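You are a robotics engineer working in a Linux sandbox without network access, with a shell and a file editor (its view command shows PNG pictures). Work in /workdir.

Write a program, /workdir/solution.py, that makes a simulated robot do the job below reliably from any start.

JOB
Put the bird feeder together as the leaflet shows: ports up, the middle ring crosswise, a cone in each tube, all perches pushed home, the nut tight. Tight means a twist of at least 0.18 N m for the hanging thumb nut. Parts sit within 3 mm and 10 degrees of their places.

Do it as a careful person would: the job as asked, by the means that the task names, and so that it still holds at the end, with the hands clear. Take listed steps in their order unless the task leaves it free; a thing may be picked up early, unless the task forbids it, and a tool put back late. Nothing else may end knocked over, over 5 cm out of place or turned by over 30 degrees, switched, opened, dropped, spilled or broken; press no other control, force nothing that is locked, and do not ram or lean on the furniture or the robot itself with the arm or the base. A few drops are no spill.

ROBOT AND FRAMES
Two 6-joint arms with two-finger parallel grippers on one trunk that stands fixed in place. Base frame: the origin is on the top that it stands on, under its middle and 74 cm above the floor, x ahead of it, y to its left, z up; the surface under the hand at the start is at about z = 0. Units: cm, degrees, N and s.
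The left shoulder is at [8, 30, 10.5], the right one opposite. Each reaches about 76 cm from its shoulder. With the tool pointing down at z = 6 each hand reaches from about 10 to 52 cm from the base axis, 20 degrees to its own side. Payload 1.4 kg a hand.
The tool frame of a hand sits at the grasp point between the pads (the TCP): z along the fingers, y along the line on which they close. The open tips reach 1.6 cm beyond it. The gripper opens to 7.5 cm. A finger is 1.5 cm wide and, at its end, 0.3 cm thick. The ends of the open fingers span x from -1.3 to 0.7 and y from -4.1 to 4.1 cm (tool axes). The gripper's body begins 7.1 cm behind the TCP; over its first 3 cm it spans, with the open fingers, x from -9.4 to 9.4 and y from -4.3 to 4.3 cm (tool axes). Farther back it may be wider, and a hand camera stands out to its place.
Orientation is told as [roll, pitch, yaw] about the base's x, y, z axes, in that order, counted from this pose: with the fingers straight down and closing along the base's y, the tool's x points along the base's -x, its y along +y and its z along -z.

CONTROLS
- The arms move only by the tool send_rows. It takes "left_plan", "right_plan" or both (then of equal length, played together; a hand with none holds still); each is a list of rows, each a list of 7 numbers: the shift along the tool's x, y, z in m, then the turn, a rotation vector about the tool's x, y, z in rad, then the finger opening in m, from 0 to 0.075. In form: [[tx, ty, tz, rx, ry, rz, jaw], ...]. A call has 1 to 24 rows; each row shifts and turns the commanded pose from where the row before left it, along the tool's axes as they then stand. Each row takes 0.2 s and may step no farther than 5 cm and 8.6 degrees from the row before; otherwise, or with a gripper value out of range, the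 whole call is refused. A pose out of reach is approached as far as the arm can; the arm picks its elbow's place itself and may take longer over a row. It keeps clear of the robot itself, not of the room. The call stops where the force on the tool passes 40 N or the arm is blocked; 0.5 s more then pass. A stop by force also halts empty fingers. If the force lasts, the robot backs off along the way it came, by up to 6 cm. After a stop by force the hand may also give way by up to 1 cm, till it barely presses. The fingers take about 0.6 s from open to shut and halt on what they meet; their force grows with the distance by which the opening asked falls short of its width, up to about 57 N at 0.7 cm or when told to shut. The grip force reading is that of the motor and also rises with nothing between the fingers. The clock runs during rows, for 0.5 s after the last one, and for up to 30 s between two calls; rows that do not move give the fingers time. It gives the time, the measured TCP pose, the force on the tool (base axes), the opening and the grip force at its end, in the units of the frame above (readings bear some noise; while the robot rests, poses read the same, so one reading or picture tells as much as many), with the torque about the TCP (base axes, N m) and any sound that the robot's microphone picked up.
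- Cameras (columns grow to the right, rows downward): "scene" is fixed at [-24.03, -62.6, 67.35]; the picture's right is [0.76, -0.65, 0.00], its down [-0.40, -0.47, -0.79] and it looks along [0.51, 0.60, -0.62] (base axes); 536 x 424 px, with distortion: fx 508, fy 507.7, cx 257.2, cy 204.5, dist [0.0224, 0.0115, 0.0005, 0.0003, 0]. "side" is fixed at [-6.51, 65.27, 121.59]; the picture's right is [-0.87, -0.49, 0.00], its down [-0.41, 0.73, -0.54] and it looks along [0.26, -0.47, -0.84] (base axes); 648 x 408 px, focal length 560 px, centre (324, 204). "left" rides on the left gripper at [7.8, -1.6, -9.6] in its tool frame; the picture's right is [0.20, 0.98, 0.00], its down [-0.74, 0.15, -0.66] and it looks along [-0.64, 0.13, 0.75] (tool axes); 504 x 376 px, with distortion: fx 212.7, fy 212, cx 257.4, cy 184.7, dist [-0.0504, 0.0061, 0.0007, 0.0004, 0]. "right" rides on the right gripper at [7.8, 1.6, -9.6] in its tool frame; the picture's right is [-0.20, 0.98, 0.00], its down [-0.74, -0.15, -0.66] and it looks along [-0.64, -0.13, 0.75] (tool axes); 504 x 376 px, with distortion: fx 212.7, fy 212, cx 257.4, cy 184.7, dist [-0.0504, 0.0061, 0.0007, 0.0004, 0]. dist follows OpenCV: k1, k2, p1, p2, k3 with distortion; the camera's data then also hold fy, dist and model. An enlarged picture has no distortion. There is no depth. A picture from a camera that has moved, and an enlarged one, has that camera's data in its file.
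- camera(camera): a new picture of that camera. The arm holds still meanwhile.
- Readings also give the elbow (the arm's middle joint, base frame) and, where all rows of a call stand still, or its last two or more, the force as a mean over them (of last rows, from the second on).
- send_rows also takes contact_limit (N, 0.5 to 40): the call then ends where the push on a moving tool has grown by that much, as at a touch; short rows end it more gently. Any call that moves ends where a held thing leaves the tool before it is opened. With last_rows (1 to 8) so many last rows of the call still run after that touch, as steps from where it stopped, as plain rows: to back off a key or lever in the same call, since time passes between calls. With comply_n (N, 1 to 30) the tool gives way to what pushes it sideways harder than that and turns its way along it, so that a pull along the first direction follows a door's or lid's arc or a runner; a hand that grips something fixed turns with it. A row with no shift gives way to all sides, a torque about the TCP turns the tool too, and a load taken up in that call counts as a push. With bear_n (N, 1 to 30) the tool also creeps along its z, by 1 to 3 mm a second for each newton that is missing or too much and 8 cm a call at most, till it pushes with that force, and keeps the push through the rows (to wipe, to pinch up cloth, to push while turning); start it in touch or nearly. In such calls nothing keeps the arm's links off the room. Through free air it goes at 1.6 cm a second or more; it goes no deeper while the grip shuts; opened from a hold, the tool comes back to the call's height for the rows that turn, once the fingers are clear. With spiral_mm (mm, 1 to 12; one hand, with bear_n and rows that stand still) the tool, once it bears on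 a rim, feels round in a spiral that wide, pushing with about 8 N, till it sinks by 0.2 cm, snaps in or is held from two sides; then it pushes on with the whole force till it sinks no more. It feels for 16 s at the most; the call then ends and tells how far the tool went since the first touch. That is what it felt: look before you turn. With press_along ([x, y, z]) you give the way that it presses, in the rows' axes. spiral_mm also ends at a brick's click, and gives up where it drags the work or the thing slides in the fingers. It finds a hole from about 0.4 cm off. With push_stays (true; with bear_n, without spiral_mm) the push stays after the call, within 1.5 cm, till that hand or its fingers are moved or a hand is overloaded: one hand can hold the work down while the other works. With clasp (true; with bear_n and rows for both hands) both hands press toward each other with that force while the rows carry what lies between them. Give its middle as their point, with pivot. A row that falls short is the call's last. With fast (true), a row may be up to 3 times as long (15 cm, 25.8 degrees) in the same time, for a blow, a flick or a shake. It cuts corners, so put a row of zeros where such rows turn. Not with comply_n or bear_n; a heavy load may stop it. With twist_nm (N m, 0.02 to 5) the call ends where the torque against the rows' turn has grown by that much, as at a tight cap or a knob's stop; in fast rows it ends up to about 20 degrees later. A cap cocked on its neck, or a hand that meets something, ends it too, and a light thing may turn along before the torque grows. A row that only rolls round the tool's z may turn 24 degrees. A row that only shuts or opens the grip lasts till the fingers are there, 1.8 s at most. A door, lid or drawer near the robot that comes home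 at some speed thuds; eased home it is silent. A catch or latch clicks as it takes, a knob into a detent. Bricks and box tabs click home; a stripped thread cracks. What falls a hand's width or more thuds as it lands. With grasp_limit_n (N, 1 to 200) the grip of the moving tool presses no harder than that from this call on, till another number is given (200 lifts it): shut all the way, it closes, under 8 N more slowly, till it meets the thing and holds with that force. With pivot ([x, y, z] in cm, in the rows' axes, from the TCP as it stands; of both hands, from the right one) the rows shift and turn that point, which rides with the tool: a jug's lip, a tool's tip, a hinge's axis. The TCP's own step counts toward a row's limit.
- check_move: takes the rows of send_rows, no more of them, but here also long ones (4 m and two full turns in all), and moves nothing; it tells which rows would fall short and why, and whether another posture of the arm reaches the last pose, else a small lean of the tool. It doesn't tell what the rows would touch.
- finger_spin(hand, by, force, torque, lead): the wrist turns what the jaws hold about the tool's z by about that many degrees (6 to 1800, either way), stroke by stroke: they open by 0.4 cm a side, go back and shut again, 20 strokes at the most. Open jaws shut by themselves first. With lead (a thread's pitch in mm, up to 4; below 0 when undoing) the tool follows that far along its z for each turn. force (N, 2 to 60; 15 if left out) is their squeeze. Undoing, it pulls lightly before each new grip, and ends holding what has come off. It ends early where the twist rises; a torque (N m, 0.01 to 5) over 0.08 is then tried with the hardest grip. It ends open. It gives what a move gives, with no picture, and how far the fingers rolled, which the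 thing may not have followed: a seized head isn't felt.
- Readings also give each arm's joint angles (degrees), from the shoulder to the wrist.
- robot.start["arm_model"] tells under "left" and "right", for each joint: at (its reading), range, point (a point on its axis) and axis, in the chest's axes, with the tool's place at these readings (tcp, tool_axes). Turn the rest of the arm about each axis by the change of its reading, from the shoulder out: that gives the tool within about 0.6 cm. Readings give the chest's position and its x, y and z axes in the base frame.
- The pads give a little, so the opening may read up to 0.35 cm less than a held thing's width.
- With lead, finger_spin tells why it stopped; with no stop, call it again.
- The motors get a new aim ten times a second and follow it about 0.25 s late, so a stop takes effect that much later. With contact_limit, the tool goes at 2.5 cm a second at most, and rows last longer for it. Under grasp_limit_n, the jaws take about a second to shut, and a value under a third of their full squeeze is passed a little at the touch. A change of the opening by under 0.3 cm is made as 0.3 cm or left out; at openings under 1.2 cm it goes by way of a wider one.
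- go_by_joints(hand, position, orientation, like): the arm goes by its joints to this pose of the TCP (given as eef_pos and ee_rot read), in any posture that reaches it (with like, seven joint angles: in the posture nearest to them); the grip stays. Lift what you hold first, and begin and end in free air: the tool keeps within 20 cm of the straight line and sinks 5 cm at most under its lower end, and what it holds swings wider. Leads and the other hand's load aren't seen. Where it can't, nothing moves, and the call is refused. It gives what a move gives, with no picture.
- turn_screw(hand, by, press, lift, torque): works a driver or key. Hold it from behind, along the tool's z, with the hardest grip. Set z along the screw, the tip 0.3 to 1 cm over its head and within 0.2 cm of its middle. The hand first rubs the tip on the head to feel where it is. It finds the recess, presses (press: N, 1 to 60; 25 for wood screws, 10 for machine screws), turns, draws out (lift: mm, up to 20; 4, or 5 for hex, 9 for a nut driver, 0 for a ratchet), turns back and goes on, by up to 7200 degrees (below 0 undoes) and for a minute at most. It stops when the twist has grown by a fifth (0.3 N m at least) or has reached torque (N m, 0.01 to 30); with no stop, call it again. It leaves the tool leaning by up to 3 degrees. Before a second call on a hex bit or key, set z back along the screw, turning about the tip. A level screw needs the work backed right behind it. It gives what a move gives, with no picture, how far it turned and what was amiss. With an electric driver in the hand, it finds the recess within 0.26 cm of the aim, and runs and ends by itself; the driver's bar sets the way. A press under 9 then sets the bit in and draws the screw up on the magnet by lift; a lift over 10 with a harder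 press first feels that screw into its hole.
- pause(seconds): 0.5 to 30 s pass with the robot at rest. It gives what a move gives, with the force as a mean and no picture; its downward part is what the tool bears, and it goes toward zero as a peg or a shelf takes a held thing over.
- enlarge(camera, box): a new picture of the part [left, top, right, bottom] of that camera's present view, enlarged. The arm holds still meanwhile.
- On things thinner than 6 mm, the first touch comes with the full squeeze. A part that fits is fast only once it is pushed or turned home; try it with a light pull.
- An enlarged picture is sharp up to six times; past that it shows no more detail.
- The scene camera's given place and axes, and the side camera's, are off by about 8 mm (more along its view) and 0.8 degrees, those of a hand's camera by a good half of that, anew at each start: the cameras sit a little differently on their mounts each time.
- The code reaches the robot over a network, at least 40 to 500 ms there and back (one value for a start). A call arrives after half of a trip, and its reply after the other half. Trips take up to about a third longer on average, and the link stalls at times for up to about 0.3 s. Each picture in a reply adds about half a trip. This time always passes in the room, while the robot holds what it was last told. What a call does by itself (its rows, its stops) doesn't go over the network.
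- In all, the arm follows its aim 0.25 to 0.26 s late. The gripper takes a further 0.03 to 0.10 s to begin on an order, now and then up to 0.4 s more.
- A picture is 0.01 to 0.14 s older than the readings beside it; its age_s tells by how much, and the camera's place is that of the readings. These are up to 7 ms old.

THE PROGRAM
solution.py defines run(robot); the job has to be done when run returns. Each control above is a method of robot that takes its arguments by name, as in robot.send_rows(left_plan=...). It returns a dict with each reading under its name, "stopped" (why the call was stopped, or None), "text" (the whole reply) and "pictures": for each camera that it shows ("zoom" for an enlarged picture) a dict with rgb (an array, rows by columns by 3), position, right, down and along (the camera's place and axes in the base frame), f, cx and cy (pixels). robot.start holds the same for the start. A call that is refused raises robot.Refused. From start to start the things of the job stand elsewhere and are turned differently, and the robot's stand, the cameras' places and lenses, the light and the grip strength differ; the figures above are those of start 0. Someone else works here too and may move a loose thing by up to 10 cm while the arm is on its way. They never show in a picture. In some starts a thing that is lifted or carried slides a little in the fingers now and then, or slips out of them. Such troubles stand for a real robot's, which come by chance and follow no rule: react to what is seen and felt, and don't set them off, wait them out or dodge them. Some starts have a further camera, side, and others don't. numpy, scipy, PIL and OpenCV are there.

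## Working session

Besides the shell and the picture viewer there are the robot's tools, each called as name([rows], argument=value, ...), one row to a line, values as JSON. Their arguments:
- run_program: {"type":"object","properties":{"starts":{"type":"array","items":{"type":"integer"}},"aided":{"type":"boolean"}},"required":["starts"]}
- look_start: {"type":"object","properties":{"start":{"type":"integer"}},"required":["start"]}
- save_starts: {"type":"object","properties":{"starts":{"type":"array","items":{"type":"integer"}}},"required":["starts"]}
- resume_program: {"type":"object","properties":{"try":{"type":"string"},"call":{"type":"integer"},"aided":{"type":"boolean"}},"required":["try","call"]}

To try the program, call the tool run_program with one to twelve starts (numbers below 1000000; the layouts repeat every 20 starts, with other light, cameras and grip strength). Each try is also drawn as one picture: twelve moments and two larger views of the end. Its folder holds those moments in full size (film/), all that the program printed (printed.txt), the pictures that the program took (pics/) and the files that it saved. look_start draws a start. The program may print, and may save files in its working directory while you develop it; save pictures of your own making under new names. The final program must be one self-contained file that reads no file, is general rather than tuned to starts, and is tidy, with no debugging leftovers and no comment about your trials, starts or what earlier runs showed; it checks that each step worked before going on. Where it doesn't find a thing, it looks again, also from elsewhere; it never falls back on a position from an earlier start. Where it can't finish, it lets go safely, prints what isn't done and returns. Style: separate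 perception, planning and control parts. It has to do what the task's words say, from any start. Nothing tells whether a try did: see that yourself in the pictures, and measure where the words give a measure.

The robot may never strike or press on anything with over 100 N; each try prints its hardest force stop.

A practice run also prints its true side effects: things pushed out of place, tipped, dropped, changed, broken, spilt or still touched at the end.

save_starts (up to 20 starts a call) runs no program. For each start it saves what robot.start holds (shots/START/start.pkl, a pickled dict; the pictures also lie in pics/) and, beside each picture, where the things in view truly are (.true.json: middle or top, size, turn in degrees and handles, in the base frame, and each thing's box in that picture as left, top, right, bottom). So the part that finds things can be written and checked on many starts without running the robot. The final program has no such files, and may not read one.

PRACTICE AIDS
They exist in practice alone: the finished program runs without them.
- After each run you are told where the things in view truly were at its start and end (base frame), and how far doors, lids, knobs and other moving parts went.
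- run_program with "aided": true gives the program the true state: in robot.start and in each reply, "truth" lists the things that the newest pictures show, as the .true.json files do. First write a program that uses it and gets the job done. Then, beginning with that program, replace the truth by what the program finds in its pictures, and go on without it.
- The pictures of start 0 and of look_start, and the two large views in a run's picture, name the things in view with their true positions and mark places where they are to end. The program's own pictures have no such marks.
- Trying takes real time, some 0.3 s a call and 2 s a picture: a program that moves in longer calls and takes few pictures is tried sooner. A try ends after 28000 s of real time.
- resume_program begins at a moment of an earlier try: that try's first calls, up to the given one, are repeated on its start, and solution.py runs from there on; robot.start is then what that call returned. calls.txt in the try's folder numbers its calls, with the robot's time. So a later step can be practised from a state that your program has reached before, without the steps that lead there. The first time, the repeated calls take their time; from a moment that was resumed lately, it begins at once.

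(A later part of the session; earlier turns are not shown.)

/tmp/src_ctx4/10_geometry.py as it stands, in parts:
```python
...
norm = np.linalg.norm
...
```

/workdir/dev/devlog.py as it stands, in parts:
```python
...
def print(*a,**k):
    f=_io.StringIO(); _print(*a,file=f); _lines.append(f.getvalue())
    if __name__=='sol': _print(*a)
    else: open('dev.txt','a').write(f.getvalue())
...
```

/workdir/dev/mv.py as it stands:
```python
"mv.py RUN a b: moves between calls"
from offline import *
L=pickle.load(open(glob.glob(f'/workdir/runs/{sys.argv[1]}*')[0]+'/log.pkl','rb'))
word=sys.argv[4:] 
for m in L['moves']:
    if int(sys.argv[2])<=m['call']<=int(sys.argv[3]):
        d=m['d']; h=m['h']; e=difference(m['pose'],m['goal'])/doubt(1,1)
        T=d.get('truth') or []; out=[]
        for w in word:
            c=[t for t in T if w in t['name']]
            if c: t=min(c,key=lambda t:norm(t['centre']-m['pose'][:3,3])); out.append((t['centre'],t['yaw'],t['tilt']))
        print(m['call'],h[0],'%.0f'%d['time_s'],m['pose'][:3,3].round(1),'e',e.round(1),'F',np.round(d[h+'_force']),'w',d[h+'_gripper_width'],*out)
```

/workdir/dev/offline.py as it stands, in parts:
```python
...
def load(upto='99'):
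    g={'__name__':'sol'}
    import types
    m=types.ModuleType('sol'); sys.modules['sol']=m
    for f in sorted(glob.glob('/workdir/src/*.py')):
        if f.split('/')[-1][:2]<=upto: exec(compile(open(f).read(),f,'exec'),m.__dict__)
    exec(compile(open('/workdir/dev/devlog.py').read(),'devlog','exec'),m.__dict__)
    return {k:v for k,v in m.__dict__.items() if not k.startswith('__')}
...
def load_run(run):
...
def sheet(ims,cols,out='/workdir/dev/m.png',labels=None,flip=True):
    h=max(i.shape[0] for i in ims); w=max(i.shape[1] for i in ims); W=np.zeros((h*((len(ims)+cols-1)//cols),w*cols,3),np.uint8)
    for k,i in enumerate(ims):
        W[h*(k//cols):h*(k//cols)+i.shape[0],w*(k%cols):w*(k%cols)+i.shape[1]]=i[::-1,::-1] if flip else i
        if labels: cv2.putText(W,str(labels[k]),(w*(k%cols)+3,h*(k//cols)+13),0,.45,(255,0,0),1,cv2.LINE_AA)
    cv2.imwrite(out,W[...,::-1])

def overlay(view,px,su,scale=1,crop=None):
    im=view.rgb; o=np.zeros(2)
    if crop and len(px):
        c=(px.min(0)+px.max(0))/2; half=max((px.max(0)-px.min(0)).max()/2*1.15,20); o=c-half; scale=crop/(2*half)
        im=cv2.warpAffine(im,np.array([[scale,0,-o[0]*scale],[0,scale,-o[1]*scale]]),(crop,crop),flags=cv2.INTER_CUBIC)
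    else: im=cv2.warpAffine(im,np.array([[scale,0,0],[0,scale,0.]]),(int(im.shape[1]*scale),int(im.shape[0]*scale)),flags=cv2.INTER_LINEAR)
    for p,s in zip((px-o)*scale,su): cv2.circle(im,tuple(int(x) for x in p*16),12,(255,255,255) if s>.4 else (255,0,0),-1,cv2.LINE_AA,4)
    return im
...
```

```bash
cd /workdir/dev; cat > t38.py <<'EOF'
from offline import *
for s in sys.argv[1:]:
    L=pickle.load(open(f'/workdir/runs/025_start{s}/log.pkl','rb')); M=L['moves']; last={}
    print('##',s)
    for i,m in enumerate(M):
        T=m['d'].get('truth') or []; B=[t for t in T if 'base' in t['name']]
        if not B: continue
        c=np.array(B[0]['centre'])
        for t in T:
            if 'tube' in t['name'] and norm(t['centre'][:2]-c[:2])<1:
                for tier in range(3):
                    z=t['centre'][2]-6.3-5.6*tier
                    if abs(z)<.05 and tier not in last:
                        last[tier]=1
                        for n in M[i-3:i+2]:
                            d=n['d']; h=n['h']; TT=d.get('truth') or []
                            f=lambda w,zz:min([u for u in TT if w in u['name']],key=lambda u:norm(u['centre']-np.r_[c[:2],zz]))
                            u=f('tube',6.3+5.6*tier); r=f('ring',3.5+5.6*tier)
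                            print(tier,n['call'],n['tag'],h[0],'lag',(n['pose']-n['goal'])[:3,3],'F',np.round(d[h+'_force']),d[h+'_gripper_width'],u['centre'],u['tilt'],r['centre'],r['tilt'],[l for l in d['text'].split('\n') if 'sound' in l or 'click' in l])
                        print()
EOF
python3 t38.py 46 48 49 50; python3 mv.py 025_start55 512 528 tube ring
```

```text
## 46
0 941 trouble r lag [0.06 0.02 0.03] F [1. 2. 2.] 5.64 [26.1, -2.9, 6.5] 1 [26.1, -2.8, 3.5] 0 []
0 942 trouble r lag [ 0.14  0.03 -0.01] F [-1. -0.  2.] 5.64 [26.1, -2.9, 6.5] 1 [26.1, -2.8, 3.5] 0 []
0 945 trouble r lag [ 0.1   0.08 -0.09] F [-1.  2.  2.] 5.64 [26.1, -2.9, 6.5] 1 [26.1, -2.8, 3.5] 0 []
0 946 trouble r lag [ 0.04  0.21 -0.08] F [ 0. -2.  3.] 5.62 [26.1, -2.8, 6.3] 0 [26.1, -2.7, 3.5] 0 []
0 947 trouble r lag [ 0.09  0.09 -0.15] F [0. 3. 4.] 5.62 [26.1, -2.8, 6.3] 0 [26.1, -2.7, 3.5] 0 []

## 48
0 811 step5 r lag [-0.06  0.11 -0.09] F [ 1. -2.  2.] 5.66 [26.0, -3.0, 6.5] 1 [26.1, -2.9, 3.5] 0 []
0 812 step5 r lag [0.02 0.11 0.07] F [-2. -2.  4.] 5.66 [26.1, -2.9, 6.5] 1 [26.1, -2.9, 3.5] 0 []
0 813 step5 r lag [-0.1   0.04  0.  ] F [ 3.  4. -1.] 5.66 [26.0, -3.0, 6.4] 0 [26.0, -2.9, 3.5] 0 []
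0 814 step5 r lag [-0.11 -0.08 -0.18] F [2. 3. 1.] 5.66 [25.9, -3.0, 6.3] 0 [26.0, -3.0, 3.5] 0 []
0 815 step5 r lag [-0.08 -0.04 -0.08] F [-1. -1.  0.] 5.66 [25.9, -3.0, 6.3] 0 [26.0, -3.0, 3.5] 0 []

## 49
0 831 step5 l lag [ 0.01 -0.11  0.09] F [-1.  0.  2.] 5.63 [30.9, -8.2, 6.4] 1 [30.9, -8.2, 3.5] 0 []
0 834 step5 l lag [-0.01 -0.08  0.01] F [0. 1. 2.] 5.63 [30.9, -8.2, 6.4] 1 [30.9, -8.2, 3.5] 0 []
0 835 step5 l lag [-0.04 -0.07  0.09] F [0. 0. 2.] 5.63 [30.9, -8.2, 6.4] 1 [30.9, -8.2, 3.5] 0 []
0 836 step5 l lag [ 0.03  0.07 -0.11] F [ 2. -2.  2.] 5.63 [30.9, -8.2, 6.3] 0 [30.9, -8.2, 3.5] 0 []
0 837 step5 l lag [-0.05  0.03 -0.24] F [-1.  0.  4.] 5.63 [30.9, -8.2, 6.3] 0 [30.9, -8.2, 3.5] 0 []

1 1170 step8 l lag [-0.17 -0.11  0.05] F [-0.  1.  1.] 5.63 [30.4, -8.8, 12.1] 1 [30.4, -8.7, 9.1] 0 []
1 1171 step8 l lag [ 0.01 -0.04  0.15] F [ 0. -4.  4.] 5.63 [30.4, -8.8, 12.1] 1 [30.4, -8.8, 9.1] 0 []
1 1172 step8 l lag [ 0.02 -0.04  0.07] F [-1.  0.  3.] 5.63 [30.4, -8.8, 12.1] 1 [30.4, -8.8, 9.1] 0 []
1 1173 step8 l lag [-0.11  0.04 -0.18] F [-1. -2.  7.] 5.63 [30.4, -8.7, 11.9] 0 [30.4, -8.7, 9.1] 0 []
1 1174 step8 l lag [ 0.01  0.1  -0.08] F [-1. -0. -0.] 5.63 [30.4, -8.7, 11.9] 0 [30.4, -8.7, 9.1] 0 []

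2 1582 trouble l lag [0.42 0.06 0.11] F [1. 2. 0.] 2.29 [28.5, -10.4, 17.7] 0 [28.5, -10.4, 14.7] 0 []
2 1583 trouble l lag [0.46 0.03 0.52] F [0. 3. 8.] 2.29 [28.6, -10.5, 17.6] 2 [28.6, -10.5, 14.7] 0 []
2 1584 trouble l lag [0.36 0.03 0.44] F [2. 2. 9.] 2.29 [28.5, -10.5, 17.6] 2 [28.6, -10.5, 14.7] 0 []
2 1585 trouble l lag [0.4  0.08 0.28] F [ 0.  3. 10.] 2.29 [28.5, -10.5, 17.5] 1 [28.5, -10.5, 14.7] 0 []
2 1586 trouble l lag [ 0.38 -0.01  0.45] F [0. 7. 2.] 2.29 [28.5, -10.5, 17.5] 1 [28.5, -10.5, 14.7] 0 []

## 50
0 855 trouble l lag [ 0.06 -0.09  0.04] F [-1.  3.  4.] 5.46 [26.3, -3.9, 6.4] 3 [26.3, -3.9, 3.5] 0 []
0 856 trouble l lag [ 0.1  -0.06  0.01] F [-2.  3.  0.] 5.46 [26.3, -3.9, 6.4] 2 [26.3, -3.9, 3.5] 0 []
0 857 trouble l lag [ 0.12  0.02 -0.14] F [1. 1. 8.] 5.46 [26.3, -3.9, 6.4] 1 [26.3, -3.9, 3.5] 0 []
0 858 trouble l lag [ 0.06 -0.11 -0.09] F [-2.  6.  2.] 5.46 [26.3, -3.9, 6.3] 1 [26.3, -3.9, 3.5] 0 []
0 859 trouble l lag [ 0.06 -0.12 -0.03] F [-1.  3. -0.] 5.46 [26.3, -3.9, 6.3] 1 [26.3, -3.9, 3.5] 0 []

514 l 616 [25.6 -2.2 25.5] e [ 0.1 -0.   0.  -0.1 -0.3  0. ] F [ 1. -3.  2.] w 4.93 ([26.2, -2.9, 23.7], -85.0, 0) ([26.0, -3.0, 3.5], 177.0, 0)
515 l 617 [25.5 -2.3 24.8] e [-0.1 -0.1  0.  -0.  -0.1 -0. ] F [ 2. -2.  2.] w 4.93 ([26.1, -3.0, 23.1], -85.0, 0) ([26.0, -3.0, 3.5], 177.0, 0)
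516 l 617 [25.5 -2.3 24.1] e [-0.  -0.1  0.   0.  -0.1 -0. ] F [ 1. -2.  2.] w 4.93 ([26.1, -3.0, 22.4], -85.0, 0) ([26.0, -3.0, 3.5], 177.0, 0)
517 l 618 [25.6 -2.2 23.3] e [-0.  -0.  -0.   0.1 -0.1  0.1] F [ 2. -3.  3.] w 4.93 ([26.1, -3.0, 21.6], -85.0, 0) ([26.0, -3.0, 3.5], 177.0, 0)
518 l 619 [25.5 -2.2 22.6] e [-0.1 -0.  -0.   0.1 -0.   0.1] F [ 3. -2.  2.] w 4.93 ([26.1, -2.9, 20.9], -85.0, 0) ([26.0, -3.0, 3.5], 177.0, 0)
519 l 622 [25.7 -2.3  9.1] e [ 0.1 -0.1 -0.  -0.2 -0.2  0.1] F [-0.  1.  2.] w 4.93 ([26.2, -3.0, 7.4], -85.0, 1) ([26.0, -3.0, 3.5], 177.0, 0)
522 l 623 [25.7 -2.3  8.6] e [ 0.1 -0.1 -0.1 -0.1 -0.2  0. ] F [-1.  0.  2.] w 4.93 ([26.2, -3.0, 6.9], -85.0, 0) ([26.0, -3.0, 3.5], 177.0, 0)
523 l 624 [25.7 -2.6  8.3] e [ 0.1 -0.3  0.2 -0.7 -0.3 -0.1] F [-2.  4.  5.] w 4.93 ([26.2, -3.3, 6.7], -85.0, 1) ([26.2, -3.2, 3.5], 178.0, 0)
524 l 625 [25.7 -2.5  8.3] e [ 0.2 -0.2  0.2 -0.4 -0.1 -0.2] F [-2.  2.  1.] w 4.93 ([26.2, -3.3, 6.6], -85.0, 1) ([26.2, -3.2, 3.5], 178.0, 0)
525 l 626 [25.6 -2.4  8.2] e [ 0.  -0.2  0.1 -0.2 -0.2  0.1] F [0. 0. 4.] w 4.93 ([26.2, -3.3, 6.6], -85.0, 1) ([26.2, -3.2, 3.5], 178.0, 0)
526 l 626 [25.7 -2.5  8.3] e [ 0.1 -0.2  0.2 -0.4 -0.3  0. ] F [-3.  3.  1.] w 4.93 ([26.2, -3.3, 6.6], -85.0, 1) ([26.2, -3.2, 3.5], 178.0, 0)
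527 l 627 [25.7 -2.5  8.4] e [ 0.1 -0.3  0.3 -0.4 -0.3 -0.1] F [0. 0. 0.] w 4.93 ([26.2, -3.3, 6.7], -85.0, 1) ([26.2, -3.2, 3.5], 178.0, 0)
528 l 628 [25.7 -2.5  8.3] e [ 0.1 -0.2  0.2 -0.2 -0.2 -0.1] F [-1.  2. -0.] w 6.83 ([26.2, -3.3, 6.6], -85.0, 1) ([26.2, -3.2, 3.5], 178.0, 0)
```

```bash
cd /workdir; for s in 41 44 46 48 49 53; do echo "#### $s"; grep -v climb runs/025_start$s/dev.txt | grep -B3 "rod aren't to be seen" | cut -c1-130 | grep -v "^--" | sed 's/  */ /g' | head -20; done
```

```text
#### 41
 held cone [ 0.04 0.01 0.08 -0.09 -1.65 -0.08] 0.92/0.45 1.79
 palm 0.76
 relate [-0.48 -0.24 0.24] 0.83 [0.85 0.21] [ 0.04 -0.09 -0.01 -0.33 -0.02 -0.17]
!! 963 the cone and the rod aren't to be seen together
 stack [ 0.26 0.23 -0.03 0.27 -0.23 0.05] 0.58
 held tube [-0.66 -0.01 0.33 2.1 1.84 0.63] 0.67/0.99 4.93
 relate [-0.24 -0.48 -0.48] 0.76 [0.6 0.19] [ 0. 0.03 -0.03 0.26 -0.39 0.07]
!! 1312 the tube and the rod aren't to be seen together
 stack [ 0.03 0.06 -0.08 0.24 -0.22 0.05] 0.51
 held tube [-0.24 0.06 -0. -0.87 4.92 -0.02] 0.52/0.98 4.86
 relate [-0.12 -0.48 -0.48] 0.74 [0.55 0.29] [ 0.4 0.32 0.18 3.79 -3.44 0.23]
!! 1392 the tube and the rod aren't to be seen together
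#### 44
 stack [ 0.14 0.09 0.3 0.25 -0.37 -0.04] 0.52
 held tube [-0.5 0.04 0.62 3.27 -0.33 3.26] 0.68/0.99 4.92
 relate [-0.12 0.84 0.12] 0.57 [0.53 0.22] [-0.08 0.06 -0.03 0.82 0.13 0.38]
!! 1072 the tube and the rod aren't to be seen together
 stack [ 0.34 -0.33 -0.5 -0.16 0.06 1.92] 0.49
 held tube [-0.39 -0.18 0.59 0.68 3.22 -4.65] 0.70/0.99 4.92
 relate [-0.36 -0.72 -0.48] 0.7 [0.56 0.26] [ 0.03 0.04 0.01 0.56 -0.35 0.14]
!! 1120 the tube and the rod aren't to be seen together
 stack [-0.07 -0.03 -0.06 0.38 -0.69 -1.05] 0.55
 held tube [ 0.14 -0.07 -0.24 -0.56 4.97 -0.39] 0.37/0.99 4.88
 relate [ 0.24 -0.12 -0.12] 0.69 [0.36 0.27] [ 0.06 0.06 -0.01 -0.04 0.07 0.03]
!! 1169 the tube and the rod aren't to be seen together
#### 46
 relate [ 0. 0.72 -0.24] 0.66 [0.58 0.31] [-0.01 0.01 -0.01 -0.08 -0.13 0.02]
 rel [-0.22 0.13 5.32] [ 2.29 -1.93]
 relate [-0.24 0.6 -0.12] 0.75 [0.57 0.3 ] [-0.02 0.04 -0.01 0.21 0.08 0.05]
!! 514 the tube and the rod aren't to be seen together
 stack [ 0.04 -0.03 0.08 -0.28 -0.22 -0.15] 0.54
 held tube [-0.43 -0.02 0.32 0.88 0.8 0.25] 0.66/0.99 4.91
 relate [-0.36 0.36 -0.12] 0.64 [0.51 0.27] [-0.02 0.02 0. -0.54 -0.41 0.04]
!! 1073 the tube and the rod aren't to be seen together
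 stack [ 0.12 -0.13 -0.17 -0.45 -0.38 -0.05] 0.57
 held tube [-0.53 -0.02 0.36 -0.59 1.46 -0.13] 0.68/0.99 4.94
 relate [ 0.24 0.72 -0.48] 0.79 [0.56 0.27] [-0.03 0.04 -0. -0.23 -0.21 -0.01]
!! 1138 the tube and the rod aren't to be seen together
 stack [-0.2 -0.01 0.04 -0.14 -0.21 -0.05] 0.51
 held tube [-0.39 -0.05 0.17 -1.07 2.38 -1.28] 0.64/0.99 4.94
 relate [-0.48 0.48 -0.12] 0.63 [0.5 0.24] [-0.01 0.02 -0.01 -0.04 -0.06 -0.05]
!! 1202 the tube and the rod aren't to be seen together
 stack [ 0.12 -0.24 -0.1 -0.55 -0.23 -0.29] 0.57
 held tube [-0.55 0. 0.4 1.46 1.3 1.4 ] 0.69/0.99 4.94
 relate [-0.12 0.6 -0.36] 0.69 [0.54 0.27] [-0.02 0.01 -0.01 -0.27 -0.29 0.18]
!! 1253 the tube and the rod aren't to be seen together
#### 48
 relate [ 0.24 -0.24 -0.48] 0.74 [0.58 0.36] [-0.12 -0.13 -0.11 0.82 -1.1 -0.19]
 rel [-0.33 -0.12 10.33] [4.65 4.54]
 relate [ 0.72 -0.36 -0.6 ] 0.72 [0.52 0.3 ] [-0. -0.01 0.01 0.25 -0.24 -0.2 ]
!! 1014 the tube and the rod aren't to be seen together
 relate [ 0.12 -0.12 -0.12] 0.65 [0.48 0.32] [-0.05 -0.07 -0.04 0.35 -0.32 -0.02]
 rel [-0.15 -0.08 10.87] [2.31 1.89]
 relate [ 0.36 -0.48 -0.24] 0.63 [0.49 0.28] [ 0.02 0.02 -0.02 -0.12 0.11 -0.07]
!! 1102 the tube and the rod aren't to be seen together
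 stack [ 0.1 0.09 0.07 -0.06 0.05 0.09] 0.55
 held tube [-0.17 0.01 0.36 -1.54 0.84 0.87] 0.64/0.99 4.92
 relate [ 0. -0.48 0.12] 0.7 [0.52 0.26] [-0.01 -0.02 -0.01 0.13 -0.05 -0.05]
!! 1212 the tube and the rod aren't to be seen together
 stack [-0.13 0.14 0.04 -0.26 0.22 0.09] 0.56
 held tube [-0.04 0.05 0.43 -0.98 5.35 2.6 ] 0.56/0.99 4.92
 relate [ 0. -0.48 0.24] 0.64 [0.5 0.25] [ 0. 0.01 0.01 0.7 -0.51 0.1 ]
!! 1277 the tube and the rod aren't to be seen together
 relate [ 0.24 0.24 -0.48] 0.63 [0.32 0.36] [ 0.16 0.21 -0.13 1.53 -1.52 0.25]
 rel [ 0.22 0.1 10.14] [3.78 4.18]
 relate [ 0.12 -0.36 -0.12] 0.56 [0.47 0.19] [ 0.32 0.38 0.27 4.61 -3.29 0.25]
!! 1339 the tube and the rod aren't to be seen together
#### 49
 relate [-0.48 -0.72 -0.48] 0.76 [0.58 0.33] [ 0.04 0.03 -0. 0.43 -0.27 0.08]
 rel [ 0.6 -0.8 5.19] [0.44 0.25]
 relate [-0.72 -0.48 -0.24] 0.81 [0.56 0.26] [ 0.02 0.01 0.01 0.31 -0.3 0.17]
!! 525 the tube and the rod aren't to be seen together
 relate [ 0.36 0.36 -0.24] 0.62 [0.31 0.36] [ 1.13 1.01 -0.17 7.81 -9.29 -0.3 ]
 rel [ 0.63 0.63 10.88] [ 0.2 -1.33]
 relate [-0.24 -0.6 -0.48] 0.69 [0.54 0.28] [-0.03 -0.04 -0.12 0.88 -0.85 0.17]
!! 976 the tube and the rod aren't to be seen together
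 stack [ 0.05 0.3 0.03 -0.22 -0.02 -0.08] 0.56
 held tube [-0.38 -0.02 0.68 0.05 4.78 -0.62] 0.48/0.99 4.87
 relate [-0.36 0. 0. ] 0.61 [0.35 0.25] [-0.03 -0.02 0.01 0.32 -0.06 -0. ]
!! 1306 the tube and the rod aren't to be seen together
 relate [ 0.12 0.12 -0.72] 0.62 [0.22 0.42] [ 0.09 0.06 0. 0.11 -0.13 -0.06]
 rel [ 0.86 0.73 16.01] [0.64 1.04]
 relate [-0.84 -0.84 -0.12] 0.58 [0.51 0.2 ] [-0.04 -0.04 0. 0.04 -0.35 -0.28]
!! 1359 the tube and the rod aren't to be seen together
 relate [ 0.36 0.24 -0.6 ] 0.74 [0.31 0.35] [-0.05 -0.08 0. 0.67 -0.79 -0.22]
 rel [ 1.41 0.7 15.86] [2.59 0.07]
 relate [-0.24 -0.24 0.24] 0.66 [0.48 0.25] [-0.01 -0.02 0.01 -0.29 -0.04 -0.14]
!! 1410 the tube and the rod aren't to be seen together
#### 53
 stack [ 0.1 -0.14 0.24 0.38 0.15 -0.02] 0.54
 held tube [-0.68 0.03 0.65 0.59 0.24 1.06] 0.64/0.98 4.78
 relate [-0.24 0.84 -0.24] 0.78 [0.6 0.26] [-0.06 0.06 -0.01 -0.42 -0.68 -0.01]
!! 673 the tube and the rod aren't to be seen together
 stack [0.18 0.19 0.27 0.42 0.37 0.96] 0.56
 held tube [-0.93 0.09 0.9 0.35 -1.88 2.19] 0.61/0.99 4.8
 relate [-0.84 0.6 0. ] 0.72 [0.56 0.23] [-0.03 0.03 -0.02 0.34 0.62 -0. ]
!! 730 the tube and the rod aren't to be seen together
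```

```bash
cd /workdir/dev; cat > at.py <<'EOF'
"at.py cols size RUN:call[-call] ...: the last fit made at each of these calls"
from offline import *
size=int(sys.argv[2]); ims=[];lab=[]; C={}
for spec in sys.argv[3:]:
    run,calls=spec.split(':'); run=run.replace('_','_start')
    if run not in C: C={run:load_run(run)}
    L=C[run]
    for c in calls.split(','):
        a,b=map(int,(c+'-'+c).split('-')[:2])
        for r in {r['call']:r for r in L['fits'] if a<=r['call']<=b}.values():
            for i,_,px,su in r['views']:
                if i is not None: v=L['views'][i]; ims.append(overlay(v,px,su,scale=size/v.rgb.shape[1])); lab.append(f"{run[9:]} c{v.call} {v.h[0]} "+' '.join('%.2f'%x for x in r['support']))
print(len(ims)); sheet(ims[:24],int(sys.argv[1]),labels=lab)
EOF
python3 at.py 4 420 025_46:1073 025_41:963 025_49:1479,1696,1773,1611-1616; grep -v climb ../runs/025_start49/dev.txt | awk '/step11/{f=1} f' | grep -v "seek\|level\|TRUE\|stack" | cut -c1-170 | sed 's/  */ /g'
```

```text
4
== call 1447 step11 t=1947 real 3627
 ways 66 1.0 left -60
 handiest right 1.0 42
 lying roof [-0.32 -0.01 0.02 0.05 0.11 0.83] 0.81/0.59
 held roof [-0.02 -0.1 -0.07 -0.29 -0.12 -0.45] 0.59/0.45 2.33
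 held roof [-0.01 -0.01 0.02 -0.33 -0.17 -0.36] 0.64/0.53 2.33
 palm -1.18
 relate [-0.24 0.36 -0.48] 0.88 [0.63 0.41] [-0.02 -0.02 0.01 -0.07 0.3 0.24]
 rel [-0.4 0.26 25.45] [0.7 0.57]
 relate [-0.24 0.24 -0.48] 0.84 [0.62 0.27] [ 0.01 0. 0. 0.07 -0.09 0.03]
!! 1479 the roof and the rod aren't to be seen together
== call 1479 trouble t=1985 real 3676
 held roof [-0.01 -0. -0. 0.11 -0.22 -0.19] 0.61/0.41 2.33
 yaw [28.85 -9.94 0.05] 0.57 []
 ways 66 1.0 left -60
 handiest left 1.0 -60
 lying roof [ 0.53 0.02 0.09 0.13 -0.08 0.65] 0.80/0.60
 held roof [ 0.03 0.04 -0.1 -0.06 0.3 -0.15] 0.61/0.37 2.29
 held roof [ 0.06 -0. 0.03 -0.05 -0.81 -0.17] 0.61/0.38 2.29
 palm -1.32
 relate [ 0.84 0.12 -0.12] 0.95 [0.57 0.54] [-0. 0.01 0.01 0.17 0.15 -0.02]
 rel [-0.1 -0.36 25.84] [ 0.25 -0.37]
 relate [ 0.12 -0.24 -0.24] 0.76 [0.62 0.34] [-0.01 0.01 0. 0.18 0.1 0.05]
 rel [-1.05 -0.28 25.08] [ 0.46 -0.84]
 relate [ 0.6 0. -0.12] 1.01 [0.59 0.5 ] [-0. 0.01 0. 0.02 0.1 -0.06]
 rel [ 0.78 0.4 25.39] [0.17 0.09]
 relate [ 0.12 -0.24 -0.24] 0.93 [0.61 0.51] [ 0. 0.01 0. -0.04 -0.09 0.11]
 rel [-0.08 0. 25.12] [ 0.32 -0.22]
 relate [-0.12 -0.48 -0.24] 0.8 [0.59 0.53] [-0. 0.01 -0. -0.1 0.04 -0.12]
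 rel [-0.08 -0.13 22.02] [0.28 0.04]
 relate [ 0.48 -0.12 -0.24] 0.67 [0.58 0.43] [ 0.01 -0.03 -0.01 -0.08 -0.19 0.17]
 rel [ 0.78 0.29 19.08] [ 0.14 -0.23]
 seated [ 0.09 -0.06 0.8 ] [-0.62 -0.42] 0 [0.65 0.55]
== call 1594 step12 t=2112 real 3888
 ways 39 1.0 left -60
 handiest right 0.57 42
 lying washer [-0.38 0.13 0.21 -0.15 -0.05 4.66] 0.81/0.93
 held washer [ 0.29 -0.04 -0.18 -0.91 7.64 1.9 ] 0.43/0.94 2.04
 held washer [ 0.12 -0. -0.5 0.21 0.89 -0.55] 0.35/0.95 2.04
!! 1616 the washer doesn't sit in the fingers
== call 1616 trouble t=2142 real 3928
 held washer [ 0.16 0.03 -0.23 -0.33 0.43 0.54] 0.50/0.94 2.04
 yaw [ 28.87 -10.03 -0.01] 0.46 []
 ways 39 1.0 left -60
 handiest right 0.57 42
 lying washer [ 0.17 -0.53 0.14 -0.16 -0.07 2.48] 0.77/0.94
 held washer [ 0.28 -0.02 -0.46 -0.02 -0.6 0.08] 0.58/0.94 2.04
 held washer [ 0.1 -0.02 -0.14 -0.38 0.97 0.12] 0.60/0.96 2.02
 palm -2.11
 relate [-0.36 0.72 -0.36] 0.86 [0.4 0.35] [-0.04 -0.02 -0.01 -0.1 0.09 -0.03]
 rel [-1.25 -0.52 25.57] [0.18 0.04]
 relate [-0.36 0.36 -0.84] 0.71 [0.2 0.52] [ 0.15 0.09 -0.22 -7.75 8.55 0.05]
!! 1696 the washer and the rod aren't to be seen together
== call 1696 trouble t=2251 real 4070
 held washer [-0.01 -0. -0.01 -0.41 -0.13 -0.27] 0.59/0.95 2.02
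 yaw [28.97 -9.94 -0.13] 0.45 []
 ways 40 1.0 left -60
 handiest right 0.57 42
 lying washer [ 0.97 0.4 0.12 0.08 -0.06 1.43] 0.79/0.96
 held washer [ 0.3 -0.05 0.09 -0.76 15.59 2.52] 0.52/0.58 2.02
 held washer [ -0.4 -0.05 0.14 0.43 -15.09 -2.7 ] 0.48/0.98 2.02
 palm -1.22
 relate [-0.12 0.36 -0.12] 0.82 [0.61 0.25] [-0.03 0. 0.04 0.72 -1.08 -0.02]
!! 1773 the washer and the rod aren't to be seen together
== call 1773 trouble t=2354 real 4199
 held washer [ 0.44 0.01 -0.27 0. 12.15 0.06] 0.61/0.58 2.02
 [1782] right stopped in row 5 (right hand): the force on the tool passed its limit at 61 N (the readings are from after the stop); the commanded pose is now the measur
!! 1782 the right arm was stopped: stopped in row 5 (right hand): the force on the tool passed its limit at 61 N (the readings are from after the stop); the commanded pos
== call 1782 trouble t=2370 real 4222
!! 1783 no room to set the washer down
== call 1783 trouble t=2371 real 4225
!! 1784 no room to set the washer down
== call 1784 trouble t=2374 real 4230
!! GAVE UP no room to set the washer down
END step 12
real 4258 cpu 600 calls 1795 pics 718
```

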